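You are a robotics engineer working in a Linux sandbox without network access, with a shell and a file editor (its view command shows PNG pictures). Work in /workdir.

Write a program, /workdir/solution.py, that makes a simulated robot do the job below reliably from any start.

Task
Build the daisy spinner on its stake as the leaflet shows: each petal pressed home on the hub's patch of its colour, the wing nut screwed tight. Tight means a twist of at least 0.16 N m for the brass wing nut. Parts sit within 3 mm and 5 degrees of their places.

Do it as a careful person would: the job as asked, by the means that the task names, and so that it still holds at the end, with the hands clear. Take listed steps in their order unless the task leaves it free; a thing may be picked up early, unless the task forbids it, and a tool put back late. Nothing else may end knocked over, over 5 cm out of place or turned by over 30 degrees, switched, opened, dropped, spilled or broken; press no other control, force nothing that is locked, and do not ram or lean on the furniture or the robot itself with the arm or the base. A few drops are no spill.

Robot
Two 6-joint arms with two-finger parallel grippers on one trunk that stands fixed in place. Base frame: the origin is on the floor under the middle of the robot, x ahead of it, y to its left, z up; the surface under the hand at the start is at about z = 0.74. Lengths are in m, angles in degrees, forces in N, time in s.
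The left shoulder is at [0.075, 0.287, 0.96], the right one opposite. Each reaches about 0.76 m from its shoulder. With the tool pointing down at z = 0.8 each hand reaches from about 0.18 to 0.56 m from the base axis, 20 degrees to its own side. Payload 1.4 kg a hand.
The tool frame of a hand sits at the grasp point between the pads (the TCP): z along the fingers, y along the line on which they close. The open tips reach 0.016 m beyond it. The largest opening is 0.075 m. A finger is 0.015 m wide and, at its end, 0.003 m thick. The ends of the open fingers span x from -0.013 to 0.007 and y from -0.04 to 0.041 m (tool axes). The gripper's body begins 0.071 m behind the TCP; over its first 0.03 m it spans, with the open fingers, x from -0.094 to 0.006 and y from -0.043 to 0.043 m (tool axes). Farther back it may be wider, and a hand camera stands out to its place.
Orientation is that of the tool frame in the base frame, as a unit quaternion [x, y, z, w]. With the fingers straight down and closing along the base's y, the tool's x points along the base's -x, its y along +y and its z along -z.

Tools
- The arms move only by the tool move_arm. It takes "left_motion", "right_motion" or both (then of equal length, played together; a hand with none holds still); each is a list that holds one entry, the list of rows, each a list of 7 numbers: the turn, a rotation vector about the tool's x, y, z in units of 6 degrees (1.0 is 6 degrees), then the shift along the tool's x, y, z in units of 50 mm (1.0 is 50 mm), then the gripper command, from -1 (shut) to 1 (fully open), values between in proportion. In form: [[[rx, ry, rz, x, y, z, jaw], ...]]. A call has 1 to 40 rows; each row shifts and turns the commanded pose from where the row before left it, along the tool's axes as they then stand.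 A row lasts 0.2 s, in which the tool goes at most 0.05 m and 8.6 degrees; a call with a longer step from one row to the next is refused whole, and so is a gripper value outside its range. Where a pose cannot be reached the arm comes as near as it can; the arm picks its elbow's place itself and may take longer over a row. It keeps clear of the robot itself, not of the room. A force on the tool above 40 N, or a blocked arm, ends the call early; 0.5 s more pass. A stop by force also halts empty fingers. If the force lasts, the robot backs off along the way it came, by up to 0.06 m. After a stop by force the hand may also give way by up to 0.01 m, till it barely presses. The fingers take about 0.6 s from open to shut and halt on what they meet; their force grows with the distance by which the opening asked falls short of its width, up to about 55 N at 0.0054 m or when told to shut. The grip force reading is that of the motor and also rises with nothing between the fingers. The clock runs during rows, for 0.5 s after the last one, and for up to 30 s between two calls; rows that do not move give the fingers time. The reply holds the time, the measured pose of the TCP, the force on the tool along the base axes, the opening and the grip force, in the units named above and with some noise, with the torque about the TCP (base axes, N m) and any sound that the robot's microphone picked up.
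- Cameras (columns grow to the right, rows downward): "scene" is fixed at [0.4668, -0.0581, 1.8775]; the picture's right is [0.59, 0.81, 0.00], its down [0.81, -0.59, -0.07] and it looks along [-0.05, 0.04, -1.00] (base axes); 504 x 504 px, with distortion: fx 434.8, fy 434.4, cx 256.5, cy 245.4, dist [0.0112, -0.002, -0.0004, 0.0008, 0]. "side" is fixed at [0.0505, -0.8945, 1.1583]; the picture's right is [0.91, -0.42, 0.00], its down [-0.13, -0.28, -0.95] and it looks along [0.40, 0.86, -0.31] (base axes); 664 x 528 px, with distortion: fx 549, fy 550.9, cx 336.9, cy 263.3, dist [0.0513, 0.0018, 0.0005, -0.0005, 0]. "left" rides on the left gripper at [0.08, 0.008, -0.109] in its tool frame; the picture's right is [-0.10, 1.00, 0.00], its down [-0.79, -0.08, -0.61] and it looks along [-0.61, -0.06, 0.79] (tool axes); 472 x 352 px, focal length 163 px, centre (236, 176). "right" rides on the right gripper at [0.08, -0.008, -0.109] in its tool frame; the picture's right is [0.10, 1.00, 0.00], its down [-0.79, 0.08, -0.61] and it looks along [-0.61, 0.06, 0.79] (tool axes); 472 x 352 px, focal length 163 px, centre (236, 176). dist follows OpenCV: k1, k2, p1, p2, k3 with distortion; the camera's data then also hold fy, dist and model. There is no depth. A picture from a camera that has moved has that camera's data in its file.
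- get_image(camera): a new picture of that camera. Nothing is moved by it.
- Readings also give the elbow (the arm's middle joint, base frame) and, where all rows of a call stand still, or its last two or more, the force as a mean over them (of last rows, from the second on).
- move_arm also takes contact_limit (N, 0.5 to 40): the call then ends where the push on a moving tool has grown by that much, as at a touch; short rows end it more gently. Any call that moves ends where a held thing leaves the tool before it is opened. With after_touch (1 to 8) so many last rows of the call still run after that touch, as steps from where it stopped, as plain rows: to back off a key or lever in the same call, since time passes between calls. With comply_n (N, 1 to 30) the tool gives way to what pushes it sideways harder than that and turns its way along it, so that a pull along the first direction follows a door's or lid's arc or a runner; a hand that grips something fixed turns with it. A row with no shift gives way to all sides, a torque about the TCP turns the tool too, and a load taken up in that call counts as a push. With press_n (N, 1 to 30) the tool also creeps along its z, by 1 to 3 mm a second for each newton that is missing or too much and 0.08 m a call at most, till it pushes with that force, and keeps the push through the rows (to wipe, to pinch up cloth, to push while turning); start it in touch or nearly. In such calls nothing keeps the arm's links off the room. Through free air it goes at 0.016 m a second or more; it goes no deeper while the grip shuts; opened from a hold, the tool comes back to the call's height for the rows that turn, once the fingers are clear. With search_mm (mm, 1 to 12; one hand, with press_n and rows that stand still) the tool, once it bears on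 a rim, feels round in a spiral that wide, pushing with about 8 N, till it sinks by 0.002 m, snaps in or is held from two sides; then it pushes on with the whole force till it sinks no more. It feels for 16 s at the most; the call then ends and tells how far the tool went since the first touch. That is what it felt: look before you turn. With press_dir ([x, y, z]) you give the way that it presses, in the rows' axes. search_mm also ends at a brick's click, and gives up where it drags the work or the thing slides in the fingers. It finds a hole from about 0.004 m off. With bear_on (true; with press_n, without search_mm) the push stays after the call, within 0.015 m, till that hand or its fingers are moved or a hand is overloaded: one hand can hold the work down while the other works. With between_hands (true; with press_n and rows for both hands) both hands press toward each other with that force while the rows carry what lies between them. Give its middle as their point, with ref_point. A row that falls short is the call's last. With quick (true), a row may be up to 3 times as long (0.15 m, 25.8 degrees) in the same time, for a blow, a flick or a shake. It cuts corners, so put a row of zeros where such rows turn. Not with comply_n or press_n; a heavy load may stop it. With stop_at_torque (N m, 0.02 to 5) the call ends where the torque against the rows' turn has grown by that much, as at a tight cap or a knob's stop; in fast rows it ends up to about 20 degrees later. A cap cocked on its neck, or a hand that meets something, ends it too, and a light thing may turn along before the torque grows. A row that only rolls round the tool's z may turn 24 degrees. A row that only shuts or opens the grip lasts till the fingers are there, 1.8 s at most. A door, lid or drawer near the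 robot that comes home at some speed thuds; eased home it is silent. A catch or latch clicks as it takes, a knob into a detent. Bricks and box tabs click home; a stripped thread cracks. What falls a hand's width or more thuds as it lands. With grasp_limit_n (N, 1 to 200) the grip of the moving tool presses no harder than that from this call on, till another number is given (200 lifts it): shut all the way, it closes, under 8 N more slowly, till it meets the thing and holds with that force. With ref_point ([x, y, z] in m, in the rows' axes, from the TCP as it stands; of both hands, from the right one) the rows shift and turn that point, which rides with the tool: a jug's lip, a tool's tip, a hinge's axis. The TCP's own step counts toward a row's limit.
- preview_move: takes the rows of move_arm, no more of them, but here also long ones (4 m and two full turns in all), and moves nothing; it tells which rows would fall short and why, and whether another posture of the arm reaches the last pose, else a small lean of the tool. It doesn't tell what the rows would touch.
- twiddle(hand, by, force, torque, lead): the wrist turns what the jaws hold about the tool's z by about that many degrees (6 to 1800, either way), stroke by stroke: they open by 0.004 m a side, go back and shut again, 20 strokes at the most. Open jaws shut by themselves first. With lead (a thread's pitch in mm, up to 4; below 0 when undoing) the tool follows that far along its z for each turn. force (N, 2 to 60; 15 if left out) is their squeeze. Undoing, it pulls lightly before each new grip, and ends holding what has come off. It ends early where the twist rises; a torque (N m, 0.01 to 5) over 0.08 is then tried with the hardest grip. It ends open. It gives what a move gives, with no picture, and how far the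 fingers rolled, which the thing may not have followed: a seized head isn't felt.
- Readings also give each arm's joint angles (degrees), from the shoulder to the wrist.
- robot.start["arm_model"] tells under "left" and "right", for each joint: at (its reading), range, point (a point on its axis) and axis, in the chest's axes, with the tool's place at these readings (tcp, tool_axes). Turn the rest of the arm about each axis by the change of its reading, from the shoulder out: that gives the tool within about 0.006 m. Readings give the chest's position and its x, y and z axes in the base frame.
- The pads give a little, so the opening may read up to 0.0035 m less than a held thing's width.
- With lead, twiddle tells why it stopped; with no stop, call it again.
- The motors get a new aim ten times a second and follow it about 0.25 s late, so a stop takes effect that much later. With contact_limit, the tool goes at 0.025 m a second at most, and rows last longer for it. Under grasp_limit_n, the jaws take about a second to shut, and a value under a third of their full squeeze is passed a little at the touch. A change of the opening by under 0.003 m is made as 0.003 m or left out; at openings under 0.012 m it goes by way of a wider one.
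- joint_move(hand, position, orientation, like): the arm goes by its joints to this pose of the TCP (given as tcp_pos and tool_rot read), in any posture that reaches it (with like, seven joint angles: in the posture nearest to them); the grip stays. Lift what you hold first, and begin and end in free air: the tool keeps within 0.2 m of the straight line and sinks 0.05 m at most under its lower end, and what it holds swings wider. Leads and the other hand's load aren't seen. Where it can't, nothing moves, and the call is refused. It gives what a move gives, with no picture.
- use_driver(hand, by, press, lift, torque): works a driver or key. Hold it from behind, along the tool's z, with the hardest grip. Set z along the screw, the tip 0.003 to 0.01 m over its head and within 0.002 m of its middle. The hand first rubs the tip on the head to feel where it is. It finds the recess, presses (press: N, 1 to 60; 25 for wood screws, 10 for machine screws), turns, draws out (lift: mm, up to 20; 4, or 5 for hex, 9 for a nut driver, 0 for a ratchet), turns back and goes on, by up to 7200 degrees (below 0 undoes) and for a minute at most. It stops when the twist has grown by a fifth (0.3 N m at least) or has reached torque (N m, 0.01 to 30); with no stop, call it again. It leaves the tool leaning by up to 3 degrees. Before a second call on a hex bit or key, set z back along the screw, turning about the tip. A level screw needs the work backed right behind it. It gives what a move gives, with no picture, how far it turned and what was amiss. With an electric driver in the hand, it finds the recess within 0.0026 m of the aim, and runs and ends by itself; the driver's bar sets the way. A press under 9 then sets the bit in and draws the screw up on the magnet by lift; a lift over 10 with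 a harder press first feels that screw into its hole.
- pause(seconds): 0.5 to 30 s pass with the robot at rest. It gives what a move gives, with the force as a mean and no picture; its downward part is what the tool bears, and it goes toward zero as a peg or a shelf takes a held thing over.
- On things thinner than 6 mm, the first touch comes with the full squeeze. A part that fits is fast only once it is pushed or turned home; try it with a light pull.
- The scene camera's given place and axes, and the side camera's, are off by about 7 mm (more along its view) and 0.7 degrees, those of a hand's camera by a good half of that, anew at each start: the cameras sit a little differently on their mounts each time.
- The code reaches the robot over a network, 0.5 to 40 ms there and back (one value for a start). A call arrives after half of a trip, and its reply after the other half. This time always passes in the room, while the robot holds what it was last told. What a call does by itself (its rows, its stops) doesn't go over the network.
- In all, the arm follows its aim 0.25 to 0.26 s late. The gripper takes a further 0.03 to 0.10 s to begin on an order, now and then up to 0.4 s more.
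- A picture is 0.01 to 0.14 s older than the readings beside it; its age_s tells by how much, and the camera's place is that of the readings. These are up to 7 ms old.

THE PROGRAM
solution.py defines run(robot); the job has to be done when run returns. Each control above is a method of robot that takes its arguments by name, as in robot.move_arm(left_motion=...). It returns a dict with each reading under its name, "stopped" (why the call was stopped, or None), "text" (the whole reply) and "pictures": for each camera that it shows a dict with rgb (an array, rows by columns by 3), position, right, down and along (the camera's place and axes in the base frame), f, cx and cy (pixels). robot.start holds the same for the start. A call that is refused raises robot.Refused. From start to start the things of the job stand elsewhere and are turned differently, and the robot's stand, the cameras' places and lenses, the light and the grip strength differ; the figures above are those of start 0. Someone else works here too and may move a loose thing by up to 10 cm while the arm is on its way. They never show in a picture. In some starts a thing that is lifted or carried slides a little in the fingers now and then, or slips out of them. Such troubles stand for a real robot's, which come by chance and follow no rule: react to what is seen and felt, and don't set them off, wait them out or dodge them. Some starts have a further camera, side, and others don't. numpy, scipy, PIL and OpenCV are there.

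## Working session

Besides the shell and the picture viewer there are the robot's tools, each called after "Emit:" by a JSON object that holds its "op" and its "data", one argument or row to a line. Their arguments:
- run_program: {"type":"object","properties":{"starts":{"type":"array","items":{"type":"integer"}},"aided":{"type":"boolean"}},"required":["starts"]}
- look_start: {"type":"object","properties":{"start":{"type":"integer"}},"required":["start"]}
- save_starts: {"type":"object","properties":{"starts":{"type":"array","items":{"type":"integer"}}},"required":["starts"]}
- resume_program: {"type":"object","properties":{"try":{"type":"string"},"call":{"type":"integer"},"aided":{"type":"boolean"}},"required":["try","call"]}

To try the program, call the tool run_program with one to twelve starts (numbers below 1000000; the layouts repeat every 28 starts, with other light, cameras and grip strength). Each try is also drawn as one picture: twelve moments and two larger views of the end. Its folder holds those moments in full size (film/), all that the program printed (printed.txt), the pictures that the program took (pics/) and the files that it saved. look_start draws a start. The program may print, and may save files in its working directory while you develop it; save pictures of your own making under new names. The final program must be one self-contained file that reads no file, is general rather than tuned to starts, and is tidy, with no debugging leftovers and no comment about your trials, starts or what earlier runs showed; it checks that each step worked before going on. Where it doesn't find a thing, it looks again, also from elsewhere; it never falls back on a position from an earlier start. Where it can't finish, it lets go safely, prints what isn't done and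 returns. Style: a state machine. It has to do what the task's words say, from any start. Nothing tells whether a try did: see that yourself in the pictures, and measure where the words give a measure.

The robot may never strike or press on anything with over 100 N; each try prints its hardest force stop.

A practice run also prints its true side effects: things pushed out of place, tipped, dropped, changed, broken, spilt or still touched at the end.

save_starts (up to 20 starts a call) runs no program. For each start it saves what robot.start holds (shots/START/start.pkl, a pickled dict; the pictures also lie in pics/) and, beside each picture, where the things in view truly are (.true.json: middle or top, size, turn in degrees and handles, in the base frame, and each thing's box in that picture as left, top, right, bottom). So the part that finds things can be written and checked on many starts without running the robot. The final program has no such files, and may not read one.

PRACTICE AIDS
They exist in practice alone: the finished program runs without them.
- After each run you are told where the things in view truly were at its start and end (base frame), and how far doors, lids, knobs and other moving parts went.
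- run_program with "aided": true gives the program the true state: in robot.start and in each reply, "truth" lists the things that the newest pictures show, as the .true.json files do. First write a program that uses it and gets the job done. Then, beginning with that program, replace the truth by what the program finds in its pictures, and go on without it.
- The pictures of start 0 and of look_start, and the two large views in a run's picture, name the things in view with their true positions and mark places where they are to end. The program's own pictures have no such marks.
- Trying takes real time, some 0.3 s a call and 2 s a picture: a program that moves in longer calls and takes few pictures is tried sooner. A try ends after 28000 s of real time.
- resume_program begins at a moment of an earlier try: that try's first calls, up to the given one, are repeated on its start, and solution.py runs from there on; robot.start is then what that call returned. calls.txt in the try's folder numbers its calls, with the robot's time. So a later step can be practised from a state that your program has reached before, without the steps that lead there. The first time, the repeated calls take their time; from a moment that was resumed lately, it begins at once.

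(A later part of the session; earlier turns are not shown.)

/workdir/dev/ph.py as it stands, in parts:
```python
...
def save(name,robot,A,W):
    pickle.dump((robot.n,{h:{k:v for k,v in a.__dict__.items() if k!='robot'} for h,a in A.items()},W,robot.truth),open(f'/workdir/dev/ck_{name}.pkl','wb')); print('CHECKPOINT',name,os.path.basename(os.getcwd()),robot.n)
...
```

```bash
cd /workdir; cat src/g_plan.py src/h_scene.py
```

```text
# ------------------------------------------------------------ room to move

CELL, CORNER, CELLS = 0.002, np.array([-0.1, -0.8]), np.array([550, 800])
# For each grade of room, the clearance (mm) of fingers and load to the side and below, and that of the palm.
GRADES = ((0, 0, 4), (2, 0.5, 8), (4, 1, 14), (14, 16, 22))
TIGHT, FAIR, AMPLE, PASSING = range(4)
HOVER = 0.05


def top_view(shape, T):
    """The height of a shape's top over the cells of the map (0 beside it), and the cells that this tile takes."""
    def span(corners):
        cells = (apply(T, corners)[:, :2] - CORNER) / CELL
        return np.clip([cells.min(0) - 1, cells.max(0) + 2], 0, CELLS).astype(int)

    first, last = span(shape.hull)
    tile = np.zeros(last - first, np.float32)
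    for planes, corners in zip(shape.pieces, shape.corners):
        (i0, j0), (i1, j1) = span(corners)
        normals = planes[:, :3] @ T[:3, :3].T
        cells = CORNER + CELL * (np.moveaxis(np.mgrid[i0:i1, j0:j1], 0, 2) + 0.5)
        heights = (planes[:, 3] + normals @ T[:3, 3] + 0.7 * MM - cells @ normals[:, :2].T) / (normals[:, 2] + 1e-9)
        up = normals[:, 2] + 1e-9 > 0
        top, bottom = heights[..., up].min(2), heights[..., ~up].max(2)
        part = tile[i0 - first[0]:i1 - first[0], j0 - first[1]:j1 - first[1]]
        np.maximum(part, np.where(top >= bottom, top, 0), out=part)
    return tile, np.s_[first[0]:last[0], first[1]:last[1]]


@functools.lru_cache(64)
def tile_of(name, place):
    return top_view(SHAPES[name], np.frombuffer(place).reshape(4, 4))


@functools.lru_cache(None)
def cloud_of(name):
    return SHAPES[name].cloud(5)


@functools.lru_cache(None)
def hand_clouds(*openings):
    """Points on the fingers, which move between these openings (mm), and on the palm."""
    stretches = [(opening, np.s_[:2], 3.5) for opening in set(openings)]
    stretches += [(opening, np.s_[1:4], 7) for opening in set(openings)] + [(max(openings), np.s_[3:], 11)]
    fingers = [Shape().loft(*finger_sections(side, opening * MM)[levels]).done().cloud(spacing)
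               for opening, levels, spacing in stretches for side in (-1, 1)]
    return np.vstack(fingers), palm_shape(max(openings) * MM).cloud(16)


class Relief:
    """The heights of the table and the things on it, each also widened by some margins."""

    def __init__(self, places):
        heights = np.full(CELLS, TABLE, np.float32)
        for name, T in places.items():
            tile, cells = tile_of(name, T.tobytes())
            np.maximum(heights[cells], tile, out=heights[cells])
        self.widened = {0: heights}
        for step in range(1, 12):
            heights = cv2.dilate(heights, cv2.getStructuringElement(cv2.MORPH_CROSS if step % 2 == 0 else cv2.MORPH_RECT, (3, 3)))
            if any(2 * step in (grade[0], grade[2]) for grade in GRADES):
                self.widened[2 * step] = heights

    def dips(self, points):
        """How deep each point lies under the relief."""
        i, j = np.clip(((points[:, :2] - CORNER) / CELL).astype(int), 0, CELLS - 1).T
        return self.widened[0][i, j] - points[:, 2]

    def depths(self, poses, points, margins):
        """How deep the points dip into the relief at each pose, for each (side, below) margin in mm."""
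        depths = np.empty((len(poses), len(margins)))
        for first in range(0, len(poses), 200):
            T = poses[first:first + 200].astype(np.float32)
            x, y, z = np.moveaxis(T[:, :3, :3] @ points.T.astype(np.float32) + T[:, :3, 3:], 1, 0)
            i, j = (np.clip(((v - np.float32(CORNER[k])) / np.float32(CELL)).astype(np.int32), 0, CELLS[k] - 1)
                    for k, v in enumerate((x, y)))
            cells = i * np.int32(CELLS[1]) + j
            for k, (side, below) in enumerate(margins):
                depths[first:first + 200, k] = (self.widened[side].ravel()[cells] - z).max(1) + below * MM
        return depths

    def lack(self, poses, openings, grades, load=None):
        """How much room the hand lacks at each pose for each grade; below 0 it has that room."""
        fingers, palm = hand_clouds(*(round(opening / MM) for opening in openings))
        fingers = fingers if load is None else np.vstack([fingers, load])
        return np.maximum(self.depths(poses, fingers, [GRADES[g][:2] for g in grades]),
                          self.depths(poses, palm, [GRADES[g][2:] * 2 for g in grades]))


def covers(upper, lower, places):
    """Whether one thing lies or hangs over another."""
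    (a, a_cells), (b, b_cells) = (tile_of(name, places[name].tobytes()) for name in (upper, lower))
    shared = [(max(p.start, q.start), min(p.stop, q.stop)) for p, q in zip(a_cells, b_cells)]
    if any(start >= stop for start, stop in shared):
        return False
    a, b = (tile[tuple(slice(start - c.start, stop - c.start) for (start, stop), c in zip(shared, cells))]
            for tile, cells in ((a, a_cells), (b, b_cells)))
    both = (a > 0) & (b > 0)
    return bool(both.sum() > 12 and np.mean(a[both] - b[both]) > 0)


def strain(arm, poses):
    """What it costs to reach poses and to hover over them: nothing with room in all joints, endless out of reach."""
    least = np.minimum(room(arm.solve(poses)), room(arm.solve(shift(z=HOVER) @ poses)) + 2 * DEG) / DEG
    return np.where(least > 3, 1.5 * np.exp((3 - least) / 4), np.inf)


def effort(arm, relief, poses, openings):
    """What it costs to bring the hand to each of these poses from above."""
    costs = strain(arm, poses)
    near = np.isfinite(costs)
    short = relief.lack(poses[near], openings, (TIGHT, FAIR, AMPLE)) > 0
    costs[near] += np.where(short[:, 0], np.inf, 3.0 * short[:, 1] + short[:, 2])
    return costs


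def raised(side, q, up, back):
    """The joints with the tool higher and nearer to the turret, and the wrist bent as before."""
    q = q.copy()
    goal = forward(side, q)[:3, 3] + (-back * math.cos(q[0]), -back * math.sin(q[0]), up)
    for _ in range(4):
        T = forward(side, q)
        J = T[:3, :3] @ jacobian(side, q)[3:, 1:3]
        q[1:3] += np.linalg.solve(J.T @ J + 1e-4 * np.eye(2), J.T @ (goal - T[:3, 3]))
        q[1:3] = np.clip(q[1:3], LOW[1:3] + 3 * DEG, HIGH[1:3] - 3 * DEG)
    return q


def ways(arm, relief, goal, load=None):
    """Ways from where the arm stands to a posture that touch nothing, the shortest and roomiest first."""
    start, found = arm.joints, []
    lifts = ((0, 0), (0.03, 0), (0.07, 0.01), (0.12, 0.04), (0.06, -0.05), (0.18, 0))
    for first, second in [(a, b) for a in lifts for b in lifts if a == b or (0, 0) in (a, b)]:
        stops = [start, raised(arm.side, start, *first), raised(arm.side, goal, *second), goal]
        way = [q for a, b in zip(stops, stops[1:]) if abs(a - b).max() > 1e-3 for q in arm.arc(b, a)] or [goal]
        steps = np.array([start] + way)
        samples = np.vstack([steps[:-1] + s * np.diff(steps, axis=0) for s in (0.25, 0.5, 0.75, 1)])
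        lack = relief.lack(np.array([arm.true_pose(q, 0) for q in samples]), (arm.width, arm.opening), (TIGHT, PASSING), load)
        ends = relief.lack(np.array([arm.pose, arm.true_pose(goal, 0)]), (arm.width, arm.opening), (TIGHT, PASSING), load)
        if lack[:, 0].max() <= max(0, ends[0, 0]):
            found.append((len(way) + 60 * np.maximum(lack[:, 1], 0).sum() + 1500 * max(0, lack[:, 1].max() - max(0, *ends[:, 1])), way))
            if lack[:, 1].max() <= 0 and first == second:
                break
    return [way for _, way in sorted(found, key=lambda option: option[0])]


# ------------------------------------------------------- grips and regrips

def tool_pose(yaw, pitch, tips=(0, 0, 0)):
    """The tool's pose with its fingertips at a point. With no yaw and a positive pitch they lean ahead, along x."""
    return pose(rot(Z * yaw) @ rot(-Y * pitch) @ np.diag([-1.0, 1, -1]), tips) @ shift(-0.7 * MM, 0, -TIP)


@dataclass
class Grip:
    """A way to hold a part: the tool's pose in the part's frame, and the opening (m) before and after shutting."""
    pose: np.ndarray
    opening: float
    width: float
    force: float
    cost: float
    for_building: bool


@functools.lru_cache(None)
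def grips_for(name):
    grips = []

    def add(yaw, pitch, tips, opening, width, force, cost, for_building, deeper=0.0):
        T = tool_pose(yaw * DEG, pitch * DEG, np.array(tips) * MM) @ shift(z=deeper * MM)
        fingers, palm = (SHAPES[name].distance(apply(T, cloud)).min() for cloud in hand_clouds(opening))
        if fingers > 1 * MM and palm > 5 * MM:
            grips.append(Grip(T, opening * MM, width * MM, force, cost, for_building))

    if name == 'nut':
        for yaw in (90, 270):
            for pitch in range(-130, 131, 10):
                lean = min(abs(abs(pitch) - 90), 45) * DEG
                add(yaw, pitch, (0, 0, 17), 58, 45.2, 20, 0.5, False, (7 - 5.3 * math.sin(lean)) / math.cos(lean))
        for yaw in (0, 180):
            for pitch in (-15, 0, 12, 24, 36):
                add(yaw, pitch, (0, 0, 4 + abs(pitch) / 24), 31, 16.5, 30, (pitch / 25) ** 2, True)
    elif name in PATCHES:
        for yaw in (0, 180):
            for pitch in (-25, -12, 0, 12, 24, 36, 46):
                for x, opening, cost in ((1, 28, 0), (1, 22, 1.5), (13, 28, 0.3), (24, 28, 0.5), (24, 22, 2)):
                    add(yaw, pitch, (x, 0, 5 + abs(pitch) / 46), opening, 13.3, 200, cost + (pitch / 35) ** 2, x == 1 and -20 < pitch < 40)
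    else:
        for yaw in range(0, 360, 30):
            for pitch in (-15, 0, 14, 28, 40):
                if name == 'hub':
                    add(yaw, pitch, (0, 0, 16 + abs(pitch) / 40), 31, 23, 30, (pitch / 30) ** 2 + (0.5 if yaw % 60 else 0), True)
                else:
                    for opening, cost in ((70, 0), (64, 1.5)):
                        add(yaw, pitch, (0, 0, 4 + abs(pitch) / 40), opening, 53.5, 30, cost + (pitch / 35) ** 2, True)
    return grips


def set_down(name, T):
    """A pose raised or lowered till the thing stands on the table."""
    return shift(z=TABLE - apply(T, SHAPES[name].hull)[:, 2].min()) @ T


@functools.lru_cache(None)
def rests_for(name):
    """How a part can rest on the table, about the origin, and from which poses it settles into that (with a cost)."""
    def resting(axis, *angles):
        poses = [set_down(name, turn(axis, angle * DEG) @ shift(-SHAPES[name].middle[0])) for angle, _ in angles]
        return poses[0], [(T, cost) for T, (_, cost) in zip(poses, angles)]

    if name == 'nut':
        return [resting(X, (0, 0), (10, 0.5), (-10, 0.5), (19, 1.5), (-19, 1.5)), resting(X, (90, 0))]
    return [resting(X, (-13, 0), (0, 0.3)) if name in PATCHES else resting(X, (0, 0))]


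def stances(name, T):
    """The poses into which the shutting fingers can bring a part that lies at T, each with a cost."""
    if name == 'nut' and abs(T[2, 2]) < 0.7:
        return [(frame(T[:3, 2] * (1, 1, 0), np.cross(Z, T[:3, 2]) * np.sign(T[2, 1] + 1e-9), T[:3, 3]), 0.0)]
    if name not in PATCHES:
        return [(T, 0.0)]
    roll = math.atan2(T[2, 1], T[2, 2])
    options = []
    for by in sorted({0, *np.clip(np.array([-roll / 2, -roll]), -32 * DEG, 32 * DEG)}, key=abs):
        options.append((T @ shift(z=0.00575) @ turn(X, by) @ shift(z=-0.00575), abs(by) / (13 * DEG) + ((roll + by) / (30 * DEG)) ** 2))
    return options


REGRIP = 6.0


class Route:
    """The cheapest way to bring a part to one of its goals, if need be by setting it down to take it anew."""

    def __init__(self, name, arms, places, goals, goal_places, spots):
        self.name, self.arms, self.grips = name, arms, grips_for(name)
        self.goals, self.spots = goals, spots
        places = {other: T for other, T in places.items() if other != name}
        self.relief, self.goal_relief = Relief(places), Relief(goal_places)
        self.spot_relief = Relief({**places, 'rotor': places['stake']})
        self.rests, self.values = None, None

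    def efforts(self, arm, relief, poses, grips):
        """The cost of each grip on the part at each pose."""
        costs = np.empty((len(poses), len(grips)))
        for opening, width in {(grip.opening, grip.width) for grip in grips}:
            k = [i for i, grip in enumerate(grips) if (grip.opening, grip.width) == (opening, width)]
            tools = np.asarray(poses)[:, None] @ np.array([grips[i].pose for i in k])
            costs[:, k] = effort(arm, relief, tools.reshape(-1, 4, 4), (opening, width + 0.004)).reshape(len(poses), -1)
        return costs

    def building(self, arm, grips):
        """The cost of building the part in with each grip, at each goal."""
        costs = self.efforts(arm, self.goal_relief, [T for T, _ in self.goals], grips)
        return costs + np.array([[cost] for _, cost in self.goals]) + [0 if grip.for_building else np.inf for grip in grips]

    def setting_down(self, arm, grips):
        """The cost of setting the part down with each grip, at each free place and from each of its poses there."""
        return self.efforts(arm, self.spot_relief, self.drops, grips) + self.drop_costs[:, None]

    def find_rests(self):
        """Finds the free places to set the part down, and the cost of going on from each."""
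        if self.rests is not None:
            return
        rests, drops = [], []
        for rest, options in rests_for(self.name):
            frames = np.array([pose(rot(Z * yaw * DEG), (x, y, 0)) for x, y in self.spots for yaw in range(0, 360, 30)])
            crowded = self.spot_relief.depths(shift(z=0.002) @ frames @ rest, cloud_of(self.name), ((8, 0), (14, 0))) > 0
            for place, near in zip(frames[~crowded[:, 0]], crowded[~crowded[:, 0], 1]):
                drops += [(place @ T, cost + near, len(rests)) for T, cost in options]
                rests.append(place @ rest)
        if not rests:
            raise Setback(f'there is no free place to set down the {self.name}')
        self.rests = np.array(rests)
        self.drops, self.drop_costs, self.drop_rests = (np.array(column) for column in zip(*drops))
        own = np.array([grip.cost for grip in self.grips])
        self.puts = {arm: self.setting_down(arm, self.grips) for arm in self.arms}
        first = np.unique(self.drop_rests, return_index=True)[1]
        takes = {arm: self.puts[arm][first] + own for arm in self.arms}
        builds = {arm: self.building(arm, self.grips).min(0) for arm in self.arms}
        self.values = np.full(len(rests), np.inf)
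        for _ in range(3):
            onward = {arm: np.minimum(builds[arm], self.relaying(self.puts[arm]).min(0)) for arm in self.arms}
            self.values = np.min([(takes[arm] + onward[arm]).min(1) for arm in self.arms], axis=0)

    def relaying(self, puts):
        return REGRIP + puts + self.values[self.drop_rests, None]

    def best_take(self, T, aside=False, banned=()):
        """The arm, grip and stance with which to take the part, and the cost of the whole route."""
        poses, extras = zip(*stances(self.name, T))
        takes = np.array([self.efforts(arm, self.relief, poses, self.grips) + np.array(extras)[:, None]
                          + [np.inf if (arm, i) in banned else grip.cost for i, grip in enumerate(self.grips)]
                          for arm in self.arms])
        onward = np.array([self.building(arm, self.grips).min(0) + (np.inf if aside else 0) for arm in self.arms])
        if np.isfinite(takes).any() and (takes + onward[:, None]).min() > takes.min() + REGRIP:
            self.find_rests()
            onward = np.minimum(onward, [self.relaying(self.puts[arm]).min(0) for arm in self.arms])
        costs = takes + onward[:, None]
        arm, stance, grip = np.unravel_index(costs.argmin(), costs.shape)
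        return self.arms[arm], int(grip), poses[stance], float(costs.min())

    def best_put(self, arm, grip, aside=False):
        """Where to bring the held part: the index of a goal, or else the poses to let it go at and to find it at."""
        builds = self.building(arm, [grip])[:, 0] + (np.inf if aside else 0)
        if builds.min() > REGRIP:
            self.find_rests()
            relays = self.relaying(self.setting_down(arm, [grip]))[:, 0]
            if relays.min() < builds.min():
                return None, self.drops[relays.argmin()], self.rests[self.drop_rests[relays.argmin()]]
        if not np.isfinite(builds.min()):
            raise Setback(f'the {self.name} cannot be put anywhere with this grip')
        return int(builds.argmin()), None, None


def free_spots(places, count=36):
    """Well spread places on the table with the most room around them."""
    heights = Relief({**places, 'rotor': places['stake']}).widened[0]
    x, y = np.moveaxis(CORNER + CELL * (np.moveaxis(np.indices(CELLS), 0, 2) + 0.5), 2, 0)
    bare = (heights <= TABLE + 1e-4) & (x > 0.19) & (x < 0.72) & (abs(y) < 0.52)
    around = np.minimum(cv2.distanceTransform(bare.astype(np.uint8), cv2.DIST_L2, 5) * CELL, 0.07)
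    merit = np.where((around > 0.03) & (x < 0.62) & (abs(y) < 0.42), around - 0.12 * np.hypot(x - 0.33, y), -np.inf)
    spots = []
    while len(spots) < count and np.isfinite(merit.max()):
        k = np.unravel_index(merit.argmax(), merit.shape)
        spots.append((x[k], y[k]))
        merit[np.hypot(x - x[k], y - y[k]) < 0.04] = -np.inf
    return spots


# --------------------------------------------------------- what lies where

RACKS = ('left rack', 'right rack')
STAND = 'stake in its cradle'
GRID_STEP = 0.005
GRID = np.stack(np.meshgrid(np.arange(0.13, 0.86, GRID_STEP), np.arange(-0.66, 0.66, GRID_STEP), TABLE + 0.01, indexing='ij'), 3)[:, :, 0]
# The point of each thing around which its colour is densest, and the width of that spot, in mm.
SPOTS = {STAND: ((-90, 0, 15), 30), 'leaflet': ((0, 0, 0), 0), 'hub': ((0, 0, 12), 22), 'centre': ((0, 0, 12), 14),
         'nut': ((0, 0, 11), 8), **dict.fromkeys(RACKS, ((0, 0, 7), 35)), **dict.fromkeys(PATCHES, ((72, 0, 7), 14))}
ON_TABLE = leeway(0.05, 10, 20, 0.2)


def flat(x, y, yaw):
    return pose(rot(Z * yaw), (x, y, 0))


def spot_of(name, T):
    return apply(T, np.array(SPOTS[name][0]) * MM)


def postures(name, spot):
    """The ways in which a thing may lie with its coloured spot over a point of the table."""
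    if name == 'nut':
        lies = [(90, range(0, 360, 15)), (0, range(0, 180, 15))]
    elif name in PATCHES:
        lies = [(-13, range(0, 360, 12)), (35, range(0, 360, 12))]
    else:
        lies = [(0, {'centre': [0], 'hub': range(0, 360, 15), STAND: range(-88, 89, 4)}.get(name, range(0, 180, 9)))]
    poses = []
    for roll, yaws in lies:
        T = set_down(name, turn(X, roll * DEG))
        poses += [flat(*spot[:2], yaw * DEG) @ shift(*-spot_of(name, T)[:2]) @ T for yaw in yaws]
    return poses


def colour_spots(name, picture, masks, count):
    """The places on the table where a picture shows most of a thing's colours."""
    covered = silhouette(picture, picture.outlines(masks), (0, 0), picture.size)
    pixels = picture.project(GRID.reshape(-1, 3)).reshape(*GRID.shape[:2], 2)
    shown = ((pixels > 0) & (pixels < picture.size - 1)).all(2) & (sample(covered, pixels, cv2.INTER_NEAREST) == 0)
    width = SPOTS[name][1] * MM / GRID_STEP
    density = np.prod([cv2.GaussianBlur(sample(picture.share(paint), pixels) * shown, (0, 0), width) + 1e-4
                       for paint in SHAPES[name].colours], axis=0) ** (1 / len(SHAPES[name].colours))
    peaks = np.flatnonzero((density == ndimage.maximum_filter(density, 2 * int(1.5 * width) + 1)) & (density > 0.01))
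    return GRID.reshape(-1, 3)[peaks[np.argsort(-density.flat[peaks])][:count]]


class Scene:
    """Where the things are. The frame is the base's, as far as the cradle's first sighting tells."""

    def __init__(self):
        self.places = {'robot': np.eye(4)}

    def without(self, *names):
        return {name: T for name, T in self.places.items() if name not in names}

    def shapes(self, *without):
        return [(SHAPES[name], T) for name, T in self.without(*without).items()]

    def masks(self, name):
        """The things that could hide a thing or pass for it, short of those that it may lie on."""
        kinds = {'robot', 'leaflet', 'stake', 'hub'}
        if name in ('centre', 'nut'):
            kinds |= {*PATCHES, *RACKS, 'centre'} | ({'cradle'} if name == 'nut' else set())
        return [(SHAPES[other], T) for other, T in self.without(name).items() if other in kinds]

    def settle(self, name, T):
        """A pose raised till the thing no longer dips into the table or a rack."""
        relief = Relief({other: self.places[other] for other in RACKS if other in self.places and name not in RACKS})
        dips = relief.dips(apply(T, cloud_of(name)))
        return shift(z=max(0.0, np.quantile(dips, 0.93), TABLE - apply(T, SHAPES[name].hull)[:, 2].min())) @ T

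    def guesses(self, name, picture, spots, radius):
        """Poses that match a picture near some spots, with their scores, best first."""
        found = []
        for spot in spots:
            found += search(SHAPES[name], postures(name, spot), picture, radius, self.masks(name))
        return sorted(found, key=lambda option: -option[0])
```

```bash
cd /workdir; cat src/i_body.py dev/h.py dev/d.py dev/t_see.py dev/t3.py solution.py
```

```text
# ------------------------------------------------- both arms in the room

EYE, SIGHT = np.array([0.08, 0, -0.109]), np.array([-0.25, 0, 0.968])
# The hand's yaw, pitch and roll (degrees), and the camera's distance, for the views from which an arm learns its errors.
LESSONS = ((0, 10, 0, 0.28), (70, 0, 0, 0.24), (-70, 0, 0, 0.24), (0, 30, 0, 0.22),
           (90, -10, -25, 0.23), (-90, -10, 25, 0.23), (30, 20, 0, 0.21))


def outward(arm, point):
    """The heading from the arm's turret to a point."""
    return heading(point - TURRET * (1, SIDES[arm.side], 1))


def leaning(arm, point, lean, yaw, pitch=0, roll=0):
    """The tool's axes, turned by some degrees from upright and then leant so that the fingers point away from the turret."""
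    return (rot(Z * outward(arm, point)) @ rot(-Y * lean * DEG) @ rot(Z * yaw * DEG) @ rot(X * roll * DEG)
            @ tool_pose(0, pitch * DEG)[:3, :3])


def gaze(R, point, distance):
    """The tool's pose with these axes at which its camera has a clear view of a point."""
    return pose(R, point - R @ (EYE + distance * SIGHT))


def parking_place(arm):
    k = SIDES[arm.side]
    return pose(tool_pose(k * 60 * DEG, 0)[:3, :3], (0.2, k * 0.55, 0.97))


class Body:
    """The two arms, of which one works while the other is parked, and the part that the working one holds."""

    def __init__(self, robot, scene):
        self.robot, self.scene = robot, scene
        self.arms = [Arm(robot, side) for side in SIDES]
        self.arm = None
        self.part, self.held = None, None

    def relief(self, *without):
        return Relief(self.scene.without(self.part, *without))

    def load(self):
        return None if self.part is None else apply(self.held, cloud_of(self.part))

    def swing(self, goal):
        """Takes the working arm to a posture by a way that touches nothing."""
        if room(goal) < -1 * DEG:
            raise Setback(f'the {self.arm.side} arm cannot take that posture')
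        for way in ways(self.arm, self.relief(), goal, self.load())[:4]:
            if self.arm.allowed(way):
                return self.arm.follow(way)
        raise Setback(f'there is no free way for the {self.arm.side} arm')

    def go(self, T):
        self.swing(self.arm.solve(T))

    def stow(self, arm):
        """Lets the robot find the way to an arm's parking place, from high over the table."""
        T = parking_place(arm)
        arm.take(self.robot.joint_move(hand=arm.side, position=T[:3, 3].tolist(),
                                       orientation=Rotation.from_matrix(T[:3, :3]).as_quat().tolist()))
        arm.command = T

    def use(self, arm):
        """Makes an arm the working one, or with None parks both."""
        if self.arm not in (arm, None):
            self.swing(inverse(self.arm.side, parking_place(self.arm)))
        self.arm = arm

    def overview(self):
        """The fixed camera's picture."""
        data = self.robot.get_image(camera='scene')['pictures']['scene']
        return Picture(data, camera_pose(data))

    def views(self, points, distances, count, without=()):
        """Pictures of some points on the table, from directions well apart."""
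        arm, middle = self.arm, points.mean(0)
        options = [(gaze(leaning(arm, middle, lean, yaw), middle, distance), 20 * distance)
                   for distance in distances for lean in (-15, 0, 15, 30, 45, 58) for yaw in range(-90, 91, 30)]
        poses, costs = (np.array(column) for column in zip(*options))
        free = (room(arm.solve(poses)) > 2 * DEG) & (self.relief().lack(poses, (arm.width, arm.opening), (PASSING,))[:, 0] < 0)
        poses, costs = poses[free], costs[free]
        eyes = (poses @ arm.mount)[:, :3, 3]
        for shape, T in self.scene.shapes('robot', *without):
            if np.linalg.norm(apply(T, shape.middle) - middle) < shape.radius + 0.1:
                costs += [5 * shape.hides(eye, apply(inv(T), points)).mean() for eye in apply(inv(T), eyes)]
        sights = unit(eyes - middle)
        costs += 2 * (1 - sights[:, 2])
        pictures = []
        for _ in range(count + 4):
            if len(pictures) == count or not np.isfinite(costs).any():
                break
            k = (costs + 0.25 * abs(arm.solve(poses) - arm.joints).max(1)).argmin()
            costs[k] = np.inf
            try:
                self.go(poses[k])
            except Setback:
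                continue
            pictures.append(arm.look())
            costs += 4 * np.maximum(0, 1 - np.arccos(np.clip(sights @ sights[k], -1, 1)) / (45 * DEG))
        return pictures

    def calibrate(self):
        """Learns the working arm's errors from views of the cradle, and returns these views."""
        arm, cradle = self.arm, self.scene.places['cradle']
        point, pictures = apply(cradle, (-0.04, 0, 0.02)), []
        for *angles, distance in LESSONS:
            for lean in (0, 10, 20, 30):
                try:
                    self.go(gaze(leaning(arm, point, lean, *angles), point, distance))
                    break
                except Setback:
                    continue
            picture = arm.look()
            pictures.append(picture)
            options = []
            for _, T in search(SHAPES[STAND], [cradle @ turn(Z, yaw * DEG) for yaw in (-8, -4, 0, 4, 8)], picture,
                               0.06 if len(arm.sightings) < 3 else 0.02)[:2]:
                T = fit(SHAPES[STAND], T, [picture], leeway(4, 4, 15, 15), COARSE)[0]
                T, firmness = fit(SHAPES['cradle'], T, [picture], leeway(4, 4, 15, 15), FINE, [(SHAPES['stake'], T)])
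                options.append((likeness(SHAPES['cradle'], T, picture, [(SHAPES['stake'], T)])[0], T, firmness))
            score, T, firmness = max(options, key=lambda option: option[0], default=(0, None, None))
            if score > 0.5:
                arm.learn(picture, T, firmness, cradle)
        if len(arm.sightings) < 4:
            raise Setback(f'the {arm.side} camera did not see the cradle well enough')
        arm.table_colour = np.median([picture.table_colour for picture in pictures], axis=0)
        for picture in pictures:
            picture.pose = arm.true_pose(picture.joints, picture.slack) @ arm.mount
        return pictures
"""dev harness: the src modules, a logging robot, drawing"""
import glob, pickle, time, sys, os
for _f in sorted(glob.glob('/workdir/src/*.py')): exec(compile(open(_f).read(),_f,'exec'))
np.set_printoptions(precision=2, suppress=True, linewidth=190)
from PIL import Image
def down(yaw,pitch=0,p=(0,0,0),roll=0): return pose(rot(Z*yaw)@rot(X*roll)@rot(-Y*pitch)@np.diag([-1.,1,-1]),p)
def tw(T): v=twist(T); return np.r_[np.degrees(v[:3]),v[3:]*1000]
def ypr(T): return np.r_[Rotation.from_matrix(T[:3,:3]).as_euler('ZYX',degrees=True),T[:3,3]*1000]
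def overlay(pic,items,half=None,size=440,at=None):
    uvs=[Edges(s,T,pic,[o for o in items if o[0] is not s]).pixels for s,T in items]; u=uvs[0] if len(uvs[0]) else pic.centre[None]
    c=(u.max(0)+u.min(0))/2 if at is None else pic.project(np.array([at]))[0]; h=half or (u.max(0)-u.min(0)).max()/2+10; sc=size/2/h
    A=np.array([[sc,0,-(c[0]-h)*sc],[0,sc,-(c[1]-h)*sc]]); im=cv2.warpAffine(np.clip(pic.rgb,0,255).astype(np.uint8),A,(size,size),flags=cv2.INTER_CUBIC)
    for uv,col in zip(uvs,[(0,255,255),(255,0,255),(0,0,0)]*5):
        for p in uv@A[:,:2].T+A[:,2]: cv2.circle(im,(int(p[0]*16),int(p[1]*16)),12,col,-1,cv2.LINE_AA,4)
    return im
def tile(ims,cols,f='/workdir/view/a.png'):
    ims=ims+[ims[0]*0]*(-len(ims)%cols); Image.fromarray(np.vstack([np.hstack(ims[i:i+cols]) for i in range(0,len(ims),cols)])).save(f)
class Spy:
    """passes calls on; keeps the newest truth and counts calls"""
    def __init__(s,r): s.r=r; s.start=r.start; s.Refused=r.Refused; s.n=0; s.truth={t['name']:t for t in r.start.get('truth',[])}; s.last=None
    def __getattr__(s,name):
        def f(**k):
            r=getattr(s.r,name)(**k); s.n+=1; s.last=r
            s.truth.update({t['name']:t for t in r.get('truth',[])})
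            for l in r['text'].split('\n'):
                if any(w in l for w in ('sound','heard','click','thud','crack','left the','slid')): print('   !',s.n,l[:200])
            return r
        return f
def slim(p):
    import copy; q=copy.copy(p); q.shares={}; q.rgb=q.rgb.astype(np.float16); q.blockers=[(None,T) for s,T in p.blockers]; return q.__dict__
def fat(d):
    p=Picture.__new__(Picture); p.__dict__.update(d); p.rgb=p.rgb.astype(np.float32); p.shares={}; p.blockers=[(hand_shape_seen(d.get('width',0.075)),T) for s,T in d['blockers']]; return p
"""dev: helpers that go with the final modules"""
exec(open('/workdir/dev/h.py').read())
def stake_truth(t):
    a=(t['yaw']+90)*DEG; return pose(rot(Z*a),(t['centre'][0],t['centre'][1],TABLE))@shift(0.1175)
def petal_truth(t):
    col=t['name'].split()[0]; return pose(rot(Z*(t['yaw']+PATCHES[col])*DEG)@rot(-X*t['tilt']*DEG),t['centre'])@shift(-0.049,0,-0.0073)
def world(tr):
    W={'robot':np.eye(4)}; W['stake']=W['cradle']=stake_truth(tr['spinner stake'])
    for n,t in tr.items():
        c=np.array(t['centre']); R=rot(Z*t['yaw']*DEG)
        if n.endswith(' petal'): W[n.split()[0]]=petal_truth(t)
        elif 'rack' in n: W[n.split()[0]+' rack']=pose(R,(*c[:2],TABLE))
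        elif 'hub' in n: W['hub']=pose(R,(*c[:2],TABLE))
        elif 'centre' in n: W['centre']=pose(R,(*c[:2],c[2]-0.008))
        elif 'nut' in n: W['nut']=pose(R@rot(X*90*DEG),c)@shift(z=-0.0125)
        elif 'leaflet' in n: W['leaflet']=pose(R@rot(Z*90*DEG),(*c[:2],TABLE))@shift(-0.0965)
    return W
TR=pickle.load(open('/workdir/dev/truths.pkl','rb'))
START=int(os.getcwd().split('start')[-1]) if '_start' in os.getcwd() else None
def pack(p,width=0.075):
    d=dict(p.__dict__); d['shares']={}; d['rgb']=np.clip(np.round(p.rgb*(p.table_colour/TABLE_COLOUR)),0,255).astype(np.uint8); d['blockers']=[(None,T) for s,T in p.blockers]; d['width']=width; return d
def unpack(d):
    p=Picture.__new__(Picture); p.__dict__.update(d); p.rgb=(p.rgb*(TABLE_COLOUR/p.table_colour)).astype(np.float32); p.shares={}; p.blockers=[(hand_shape_seen(d['width']),T) for s,T in d['blockers']]; return p
PARTS=['hub','yellow','orange','red','purple','blue','green','centre','nut']
import json
def from_file(f,tc=None):
    d=json.load(open(f[:-4]+'.json')); d['rgb']=np.array(Image.open(f).convert('RGB')); return d
exec(open('/workdir/dev/d.py').read())
def datas(sel=None):
    for f in sorted(glob.glob('/workdir/runs/032_start0/data.pkl')+glob.glob('/workdir/runs/033*/data.pkl')):
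        k=int(f.split('start')[1].split('/')[0])
        if sel and k not in sel: continue
        D=pickle.load(open(f,'rb')); tr=dict(TR[k%28]); tr.update({n:t for n,t in D['truth'].items() if n not in tr}); yield k,D,world(tr)
def err(n,T,P):
    d=apply(T,SHAPES[n].middle)-apply(P,SHAPES[n].middle); ax=2 if n=='nut' else 0
    y=0 if n=='centre' else wrap(heading(T[:3,ax])-heading(P[:3,ax]))/DEG
    return d*1000,y
if __name__=='__main__':
  for k,D,W in datas():
    p=Picture(D['scene'],camera_pose(D['scene'])); sc=Scene(); out=[]; t0=time.time(); W[STAND]=W['stake']
    for n in [STAND,'leaflet',*RACKS,'hub',*PATCHES,'centre','nut']:
        if n=='leaflet':
            T=sc.places['stake']@shift(0.17)
            for r in (0.2,0.05): s,T=search(SHAPES[n],[T@turn(Z,y*DEG) for y in range(-9,10,3)],p,r,sc.masks(n))[0]
            T=fit(SHAPES[n],T,[p],leeway(0.05,5,30,0.2),COARSE)[0]; s2=0
        else:
            spots=colour_spots(n,p,sc.masks(n),4)
            if n in RACKS: spots=[s for s in spots if (apply(inv(sc.places['stake']),s)[1]>0)==(n=='left rack')]
            g=sc.guesses(n,p,spots,0.05 if n==STAND else 0.025)
            if not g: out.append(n+' NONE'); continue
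            s,T=g[0]; s2=max([a for a,U in g if np.linalg.norm(spot_of(n,U)-spot_of(n,T))>0.04],default=-1)
        if n==STAND:
            T=fit(SHAPES[n],T,[p],ON_TABLE,(5,3)+FINE)[0]; sc.places['stake']=sc.places['cradle']=T; off=W['stake']@inv(T)
        else: sc.places[n]=T
        if n in W: d,y=err(n,T if n==STAND else off@T,W[n]); y=wrap(2*y*DEG)/2/DEG if n in RACKS else y; out.append('%s %.2f/%.2f %.0f,%.0f'%(n[:3],s,s2,np.hypot(*d[:2]),y))
        else: out.append('%s %.2f'%(n[:3],s))
    print(k,'%.1fs'%(time.time()-t0),' | '.join(out))
__name__='x'
exec(open('/workdir/dev/t_see.py').read())
PC=dict(red=(255,0,0),orange=(255,128,0),yellow=(255,255,0),green=(0,200,0),blue=(0,0,255),purple=(200,0,255),brown=(100,50,20),wood=(180,100,60),pine=(230,200,150))
def paints(p):
    S=np.stack([p.share(k) for k in PC],2); return (np.array(list(PC.values()))[S.argmax(2)]*S.max(2)[...,None]).astype(np.uint8)
a=[];b=[]
for k,D,W in datas(eval(sys.argv[1])):
    p=Picture(D['scene'],camera_pose(D['scene'])); print(k,p.table_colour)
    a.append(np.clip(p.rgb,0,255).astype(np.uint8)); b.append(paints(p))
tile(a[:4]+b[:4]+a[4:]+b[4:],4)
exec(open('/workdir/dev/d.py').read())
def run(robot):
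    robot=Spy(robot); sc=Scene(); b=Body(robot,sc); out={'cal':{},'views':{}}
    try:
        print('mount',[round(a.find_mount(),2) for a in b.arms])
        for a in b.arms: b.stow(a)
        out['scene']=robot.get_image(camera='scene')['pictures']['scene']
        tr=dict(TR[START%28]); tr.update(robot.truth); W=world(tr); sc.places.update(W)
        if 'leaflet' not in W: sc.places['leaflet']=W['stake']@shift(0.17)
        for a in b.arms:
            b.use(a); out['cal'][a.side]=[pack(p) for p in b.calibrate()]; print(a.side,len(a.sightings),np.degrees(a.error[:6]),a.error[6:9]*1000,a.reply['time_s'])
            for n in PARTS:
                if (W[n][1,3]>0.02)==(a.side=='left'):
                    out['views'][n]=[pack(p) for p in b.views(apply(W[n],cloud_of(n)[::len(cloud_of(n))//12]),(0.19,0.23,0.28),2,[n])]
            print({n:len(v) for n,v in out['views'].items()},a.reply['time_s'])
    except Exception:
        import traceback; traceback.print_exc()
    out['truth']=robot.truth; print('cpu',time.process_time()); pickle.dump(out,open('data.pkl','wb'))
```

```bash
cd /workdir; cat dev/ph.py dev/ph2.py dev/t_plan.py; python3 -c "
from PIL import Image
import numpy as np
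ims=[np.array(Image.open(f'shots/{k}/pics/000_scene.png').convert('RGB')) for k in (0,4,10,24)]
Image.fromarray(np.vstack([np.hstack(ims[:2]),np.hstack(ims[2:])])).save('view/a.png')"; ls shots/0/pics
```

```text
"""dev: helpers for the physics trials"""
exec(open('/workdir/dev/h.py').read())
spread=leeway
CRADLE,RACK,STAKE,HUB,CENTRE,NUT=cradle_shape(),rack_shape(),stake_shape(Shape()),hub_shape(),centre_shape(),nut_shape(); PET={c:petal_shape(c) for c in PATCHES}
KEEP=[]
def keep(tag,pic,arm,items): pic.width=arm.width; KEEP.append((tag,slim(pic),items))
def dump(**k): pickle.dump((KEEP,k),open('keep.pkl','wb'))
def radial(arm,p): return heading(np.array(p)-TURRET*(1,SIDES[arm.side],1))
def gaze(R,p,d): return pose(R[:3,:3],np.array(p)-R[:3,:3]@(np.array([0.08,0,-0.109])+d*np.array([-0.25,0,0.968])))
def swing(arm,T):
    q=arm.solve(T)
    if room(q)<0: return False
    way=arm.arc(q)
    if not arm.allowed(way): return False
    arm.follow(way); return True
def park(arm,arms):
    k=SIDES[arm.side]; T=down(k*60*DEG,0,(0.2,k*0.55,0.97))
    r=arm.robot.joint_move(hand=arm.side,position=[float(v) for v in T[:3,3]],orientation=[float(v) for v in Rotation.from_matrix(T[:3,:3]).as_quat()])
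    arm.take(r); arm.command=T; print('park',np.degrees(inverse(arm.side,T)-arm.joints),r['time_s'])
def nudge(shape,T,pic,rad=30):
    best=(-1,T); C=pic.pose
    e=Edges(shape,T,pic,coloured=True); px=e.pixels.copy()
    for dx in range(-rad,rad+1,3):
        for dy in range(-rad,rad+1,3):
            e.pixels=px+(dx,dy); s=e.colour_along(np.array([-2.5,2.5])); v=(s[:,0]-s[:,1]).mean()
            if v>best[0]: best=(v,dx,dy)
    return C@pose(rot([-best[2]/pic.f,best[1]/pic.f,0]))@inv(C)@T
def calibrate(arm,S,verbose=True):
    p=apply(S,[-0.04,0,0.02]); n=0
    for yaw,pitch,roll,d in ((0,10,0,0.28),(70,0,0,0.24),(-70,0,0,0.24),(0,30,0,0.22),(90,-10,-25,0.23),(-90,-10,25,0.23),(30,20,0,0.21)):
        for extra in (0,10,20):
            R=pose(rot(Z*radial(arm,p))@rot(-Y*extra*DEG))@down(yaw*DEG,pitch*DEG,roll=roll*DEG)
            if swing(arm,gaze(R,p,d)): break
        else: continue
        pic=arm.look(); T=nudge(BOTH,S,pic,30 if n<2 else 9); T,H=fit(BOTH,T,[pic],spread(4,4,15,15),COARSE); T,H=fit(CRADLE,T,[pic],spread(4,4,15,15),FINE,[(STAKE,T)]); l=likeness(CRADLE,T,pic,[(STAKE,T)]); keep('stake',pic,arm,[('cradle',T)])
        pre=tw(inv(S)@T)
        if l[0]>0.5: m=arm.learn(pic,T,H,S); n+=1
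        if verbose: print('cal',yaw,pitch,roll,extra,np.round(l,2),pre)
    print(arm.side,'err',np.degrees(arm.error[:6]),arm.error[6:9]*1000,np.degrees(arm.error[9]),'miss',np.linalg.norm(m,axis=1))
def stake_truth(t):
    a=(t['yaw']+90)*DEG; return pose(rot(Z*a),(t['centre'][0],t['centre'][1],TABLE))@shift(0.1175)
def goto(arm,T,pace=0.05,tag=''):
    arm.move(T,pace); e=tw(inv(T)@arm.pose); print('  goto',tag,e,'bias',np.degrees(arm.bias)); return e
def state(arm,tag): print('  ',tag,'t',arm.reply['time_s'],'p',arm.pose[:3,3]*1000,'F',arm.force,'M',arm.moment,'w %.1f'%(arm.width*1000),arm.reply[arm.side+'_grip_force'])

def joined(*ss):
    s=Shape()
    for o in ss: s.pieces+=o.pieces; s.corners+=o.corners; s.lines+=o.lines; s.patches+=o.patches
    return s.done(2.5)
BOTH=joined(STAKE,CRADLE)
SH=dict(cradle=CRADLE,rack=RACK,stake=STAKE,hub=HUB,centre=CENTRE,nut=NUT,**PET)
def save(name,robot,A,W):
    pickle.dump((robot.n,{h:{k:v for k,v in a.__dict__.items() if k!='robot'} for h,a in A.items()},W,robot.truth),open(f'/workdir/dev/ck_{name}.pkl','wb')); print('CHECKPOINT',name,os.path.basename(os.getcwd()),robot.n)
def load(name,robot):
    n,As,W,tr=pickle.load(open(f'/workdir/dev/ck_{name}.pkl','rb')); A={}; robot.n=n; robot.truth=tr
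    for h,d in As.items(): a=A[h]=Arm.__new__(Arm); a.__dict__.update(d); a.robot=robot
    return A,W
def petal_truth(t):
    col=t['name'].split()[0]; return pose(rot(Z*(t['yaw']+PATCHES[col])*DEG)@rot(-X*t['tilt']*DEG),t['centre'])@shift(-0.049,0,-0.0073)
def see(a,W,names,sp=None,tag='',reaches=COARSE[2:]+FINE):
    pic=a.look()
    for n in names:
        bl=[(SH[m],T) for m,T in W.items() if m!=n and m in SH]; T0=W[n]
        W[n],F=fit(SH[n],W[n],[pic],spread(2,4,3,3) if sp is None else sp,reaches,bl); print('   see',tag,n,ypr(W[n]),'moved',tw(inv(T0)@W[n]),np.round(likeness(SH[n],W[n],pic,bl),2))
    keep(tag,pic,a,[(n,W[n]) for n in names]); return pic
def push(a,T,F,M=None,n=3):
    """hold pose T while pushing with force F (on the thing)"""
    q=a.solve(T); a.lead=np.zeros(6); a.play(a.commands([q],np.array(F,float),M)*n)

def grasp_of(way,pitch,gx=0.001,gz=0.005):
    """tool pose in the petal's frame; way=+1: blade toward the camera"""
    R=rot(Z*(0 if way<0 else math.pi))@rot(-Y*pitch)@np.diag([-1.,1,-1]); return pose(R,(gx,0,gz))@shift(-0.0007,0,-TIP)
def level(P): return pose(rot(Z*heading(P[:3,0])),P[:3,3])
def fetch(robot,a,W,c,way,pitch=15*DEG):
    G=grasp_of(way,pitch)
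    def at(z):
        P=level(W[c]); P[:3,3]=apply(W[c],[0,0,0.006])-0.006*Z; return shift(z=z)@P@G
    print(swing(a,shift(z=0.0)@down(radial(a,at(0)[:3,3]),20*DEG,at(0.11)[:3,3])),swing(a,at(0.09))); a.grip(0.028)
    goto(a,at(0.06),0.08); see(a,W,[c],spread(3,3,4,3),'pre'); goto(a,at(0.02),0.06); see(a,W,[c],None,'pre'); goto(a,at(0),0.025); state(a,'down'); see(a,W,[c],None,'down',FINE)
    a.grip(0,200); state(a,'gripped'); P=level(W[c]); P[:3,3]=apply(W[c],[0,0,0.006])-0.006*Z; held=inv(a.pose)@P; held[1,3]=0
    goto(a,shift(z=0.09)@a.pose,0.08); state(a,'lifted'); W[c]=a.pose@held; see(a,W,[c],spread(2,4,3,3)*[1,2,1,1,1,1],'held'); held=inv(a.pose)@W[c]; print('held vs plan',tw(G@held)); return held
def petal(robot,a,W,c,patch,way,pitch=15*DEG):
    held=fetch(robot,a,W,c,way,pitch)
    def seat(): return W['hub']@turn(Z,PATCHES[patch]*DEG)@shift(0.0291,0,0.0118)
    def rel(): return tw(inv(seat())@a.pose@held)
    print(swing(a,shift(z=0.055)@seat()@inv(held))); goto(a,shift(z=0.02)@seat()@inv(held),0.05)
    for i in range(2):
        W[c]=a.pose@held; see(a,W,[c,'hub'],spread(1,2,2,1),'over',FINE); held=inv(a.pose)@W[c]; print('   rel',rel()); goto(a,seat()@shift(z=0.0105)@inv(held),0.02)
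    save('over_'+c,robot,{a.side:a},dict(W,held=held))
    for z in (0.007,0.004,0.001,-0.002):
        a.move(seat()@shift(z=z)@inv(held),0.01,free=False); state(a,'z %.3f'%z); print('   rel',rel())
    def T_(): return [(robot.truth[n]['centre'],robot.truth[n]['tilt']) for n in (c+' petal','spinner hub','spinner stake')]
    for F in FORCES:
        if F: push(a,seat()@inv(held),-F*Z); state(a,'F %d'%F); print('   rel',rel(),[l for l in robot.last['text'].split('\n') if not l.startswith(('left_','right_','chest','time'))][:5])
        V=dict(W); V[c]=a.pose@held; pic=a.look(); T,_=fit(SH[c],V[c],[pic],spread(3,3,3,3),FINE); H,_=fit(HUB,T@inv(turn(Z,PATCHES[patch]*DEG)@shift(0.0291,0,0.0118)),[pic],spread(3,3,3,3),(4,)+FINE,[(SH[c],T)]); keep('F%d'%F,pic,a,[('hub',H),(c,T)])
        print('     seen',tw(inv(H@turn(Z,PATCHES[patch]*DEG)@shift(0.0291,0,0.0118))@T),'held',tw(inv(V[c])@T),T_())
    push(a,seat()@inv(held),-2*Z); state(a,'eased'); a.grip(0.024); state(a,'open'); W[c]=seat(); goto(a,shift(z=0.03)@a.pose,0.04); see(a,W,[c,'hub'],None,'after'); print('   rel',tw(inv(seat())@W[c]),T_())
FORCES=(0,8,14,20,26,32,38,44)
def turn_hub(a,W,by,lean=22*DEG,r=0.035):
    H=W['hub']; c=H[:3,3]; rad=radial(a,c); h=heading(H[:3,0]); s=np.sign(by)
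    want=rad+math.pi-by/2-s*20*DEG; a0=h+30*DEG+60*DEG*round((want-h-30*DEG)/(60*DEG)); a1=a0+by+s*(30*DEG-0.0065/r)
    def at(an,z): return pose(down(rad,lean)[:3,:3],c+[r*math.cos(an),r*math.sin(an),0.012+z])@shift(-0.0007,0,-TIP)
    a.opening=0; print(swing(a,at(a0,0.06))); goto(a,at(a0,0.02),0.06); goto(a,at(a0,0.004),0.03)
    n=int(abs(a1-a0)/(6*DEG))+1; a.follow([a.solve(at(a0+(a1-a0)*(i+1)/n,0.004)) for i in range(n)]); state(a,'turned')
    a.follow(a.line(at(a1-s*8*DEG,0.006),0.03)+a.line(at(a1-s*8*DEG,0.06),0.06,at(a1-s*8*DEG,0.006)))
    W['hub']=H@turn(Z,by); see(a,W,['hub'],spread(2,10,3,3),'turned',COARSE+FINE)
def tries(robot,a,W,c,patch,held,forces):
    O=turn(Z,PATCHES[patch]*DEG)@shift(0.0291,0,0.0118); seat=W['hub']@O
    def T_(): return [(robot.truth[n]['centre'],robot.truth[n]['tilt']) for n in (c+' petal','spinner hub','spinner stake')]
    def check(tag):
        V=a.pose@held; pic=a.look(); T,_=fit(SH[c],V,[pic],spread(3,3,3,3),(4,)+FINE); best=[]
        for H0 in (T@inv(O),W['hub']):
            H,_=fit(HUB,H0,[pic],spread(3,3,3,3),(4,)+FINE,[(SH[c],T)]); best.append((likeness(HUB,H,pic,[(SH[c],T)])[0],H))
        l,H=max(best,key=lambda x:x[0]); keep(tag,pic,a,[('hub',H),(c,T)]); print(tag,'F',a.force,'seen',tw(inv(H@O)@T),'%.2f'%l,'held',tw(inv(V)@T)[1].round(1),T_())
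    for z in (0.006,0.003,0): a.move(seat@shift(z=z)@inv(held),0.01,free=False); check('z%g'%z)
    for F in forces:
        push(a,seat@turn(Y,2.5*DEG)@shift(z=-0.001)@inv(held),-F*Z,n=4); check('press %d'%F)
        push(a,seat@inv(held),0*Z,n=2); a.move(seat@shift(z=0.005)@inv(held),0.015,free=False); check('   pull')
        a.move(seat@inv(held),0.015,free=False)
    a.grip(0.024); goto(a,shift(z=0.03)@a.pose,0.04); W[c]=seat; see(a,W,[c,'hub'],None,'after'); print(tw(inv(W['hub']@O)@W[c]),T_())
def hover(robot,a,W,c,patch,held):
    def seat(): return W['hub']@turn(Z,PATCHES[patch]*DEG)@shift(0.0291,0,0.0118)
    print(swing(a,shift(z=0.055)@seat()@inv(held))); goto(a,shift(z=0.02)@seat()@inv(held),0.05)
    for i in range(2):
        W[c]=a.pose@held; see(a,W,[c,'hub'],spread(1,2,2,1),'over',FINE); held=inv(a.pose)@W[c]; goto(a,seat()@shift(z=0.0105)@inv(held),0.02)
    return held
def rest(a):
    k=SIDES[a.side]; swing(a,down(-k*20*DEG,15*DEG,(0.36,k*0.2,0.95))); swing(a,down(k*60*DEG,0,(0.2,k*0.55,0.97)))
def ready(a):
    k=SIDES[a.side]; swing(a,down(-k*20*DEG,15*DEG,(0.36,k*0.2,0.95)))
def tip(yaw,pitch,p): return down(yaw,pitch,p)@shift(-0.0007,0,-TIP)
def fine(a,T,pace=0.02,n=3,tol=0.5):
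    for i in range(n):
        a.move(T,pace); e=tw(inv(T)@a.pose)
        if np.linalg.norm(e[3:])<tol: break
    print('  fine',i,e)
def take_(a,W,n,tool,opening,force=30,sp=None):
    """tool: function of the thing's pose -> tool pose"""
    a.opening=opening; print('swing',swing(a,shift(z=0.08)@tool(W[n])))
    for z in (0.04,0.015): goto(a,shift(z=z)@tool(W[n]),0.06); see(a,W,[n],sp,'pre')
    goto(a,tool(W[n]),0.02); state(a,'down'); a.grip(0,force); state(a,'gripped'); held=inv(a.pose)@W[n]; held[1,3]=0
    goto(a,shift(z=0.07)@a.pose,0.08); W[n]=a.pose@held; see(a,W,[n],spread(8,8,3,3),'held'); h2=inv(a.pose)@W[n]; return h2
def put_(a,W,n,held,P,opening):
    print('swing',swing(a,shift(z=0.06)@P@inv(held))); goto(a,shift(z=0.01)@P@inv(held),0.06); goto(a,P@inv(held),0.02); state(a,'put'); W[n]=a.pose@held; a.grip(opening); goto(a,shift(z=0.05)@a.pose,0.05)
__name__='x'
exec(open('/workdir/dev/t_plan.py').read())
def go(a,W,T,without=(),load=None):
    q=a.solve(T); assert room(q)>0,'unreachable'
    for w in ways(a,Relief({n:P for n,P in W.items() if n not in without and n in SHAPES}),q,load):
        if a.allowed(w): a.follow(w); return
    raise Setback('no way')
def sh(W): return {n:T for n,T in W.items() if n in SHAPES}
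def pick(a,W,n,g,sp=None,sink=0):
    def P(): return stances(n,W[n])[0][0]
    a.opening=g.opening; go(a,W,shift(z=HOVER)@P()@g.pose)
    for z in (HOVER,0.015):
        if z<HOVER: goto(a,shift(z=z)@P()@g.pose,0.06)
        see(a,W,[n],sp,'pre')
    goto(a,shift(z=-sink)@P()@g.pose,0.02); state(a,'down'); see(a,W,[n],sp,'down',FINE); print('   in hand',tw(inv(g.pose)@inv(P())@a.pose)); a.grip(0,g.force); state(a,'gripped'); held=inv(a.pose)@P(); held[1,3]=inv(g.pose)[1,3]
    goto(a,shift(z=HOVER)@a.pose,0.08); W[n]=a.pose@held; see(a,W,[n],spread(8,8,3,3),'held'); held=inv(a.pose)@W[n]; print('   held vs plan',tw(g.pose@held),a.width); return held
def drop(a,W,n,held,P,opening):
    go(a,W,shift(z=HOVER)@P@inv(held),[n],apply(held,cloud_of(n))); goto(a,shift(z=0.012)@P@inv(held),0.06); goto(a,shift(z=-0.004)@P@inv(held),0.02); state(a,'put'); a.grip(opening); goto(a,shift(z=HOVER)@a.pose,0.05)
exec(open('/workdir/dev/ph.py').read())
TR=pickle.load(open('/workdir/dev/truths.pkl','rb'))
class FA(Arm):
    def __init__(s,side): s.side=side; s.error=USUAL_ERROR.copy()
ARMS=[FA(h) for h in SIDES]
def world(tr):
    W={'robot':np.eye(4)}; W['stake']=W['cradle']=stake_truth(tr['spinner stake'])
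    for n,t in tr.items():
        c=np.array(t['centre']); R=rot(Z*t['yaw']*DEG)
        if n.endswith(' petal'): W[n.split()[0]]=petal_truth(t)
        elif 'rack' in n: W[n.split()[0]+' rack']=pose(R,(*c[:2],TABLE))
        elif 'hub' in n: W['hub']=pose(R,(*c[:2],TABLE))
        elif 'centre' in n: W['centre']=pose(R,(*c[:2],c[2]-0.008))
        elif 'nut' in n: W['nut']=pose(R@rot(X*90*DEG),c)@shift(z=-0.0125)
        elif 'leaflet' in n: W['leaflet']=pose(R@rot(Z*90*DEG),(*c[:2],TABLE))@shift(-0.0965)
    return W
SEAT=shift(0.0291,0,0.0118)
def goals_for(n,W):
    S=W['stake']; G={k:W[k] for k in ('robot','stake','cradle','leaflet') if k in W}
    if n in PATCHES: G['hub']=S@shift(z=0.036); return [(S@shift(z=0.036)@turn(Z,math.pi)@SEAT,0)],G
    z={'hub':0.036,'centre':0.06,'nut':0.089}[n]
    if n!='hub': G['rotor']=S@shift(z=-0.008)
    return [(S@shift(z=z)@turn(Z,a*DEG),0) for a in range(0,360,15)],G
if __name__=='__main__':
  for n in ('red','hub','centre','nut'): print(n,len(grips_for(n)),len(cloud_of(n)))
  print([len(c) for c in hand_clouds(28,17)])
  for k in eval(sys.argv[1]):
    W=world(TR[k]); t0=time.time(); spots=free_spots(W); out=[]
    for n in ['hub','yellow','orange','red','purple','blue','green','centre','nut']:
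        if n not in W: out.append(n+' ?'); continue
        g,G=goals_for(n,W); r=Route(n,ARMS,W,g,G,spots); a,i,P,c=r.best_take(W[n]); 
        cov=[m for m in W if m!=n and m in list(PATCHES)+['hub','centre','nut'] and covers(m,n,W)]
        out.append('%s%s %s%.1f%s'%(n[:3],'*' if covers('rotor',n,dict(W,rotor=W['stake'])) else '',a.side[0].upper(),c,'<'+cov[0] if cov else ''))
    print(k,len(spots),'%.1fs'%(time.time()-t0),' | '.join(out),flush=True)
000_left.json
000_left.png
000_left.true.json
000_right.json
000_right.png
000_right.true.json
000_scene.json
000_scene.png
000_scene.true.json
000_side.json
000_side.png
000_side.true.json
```

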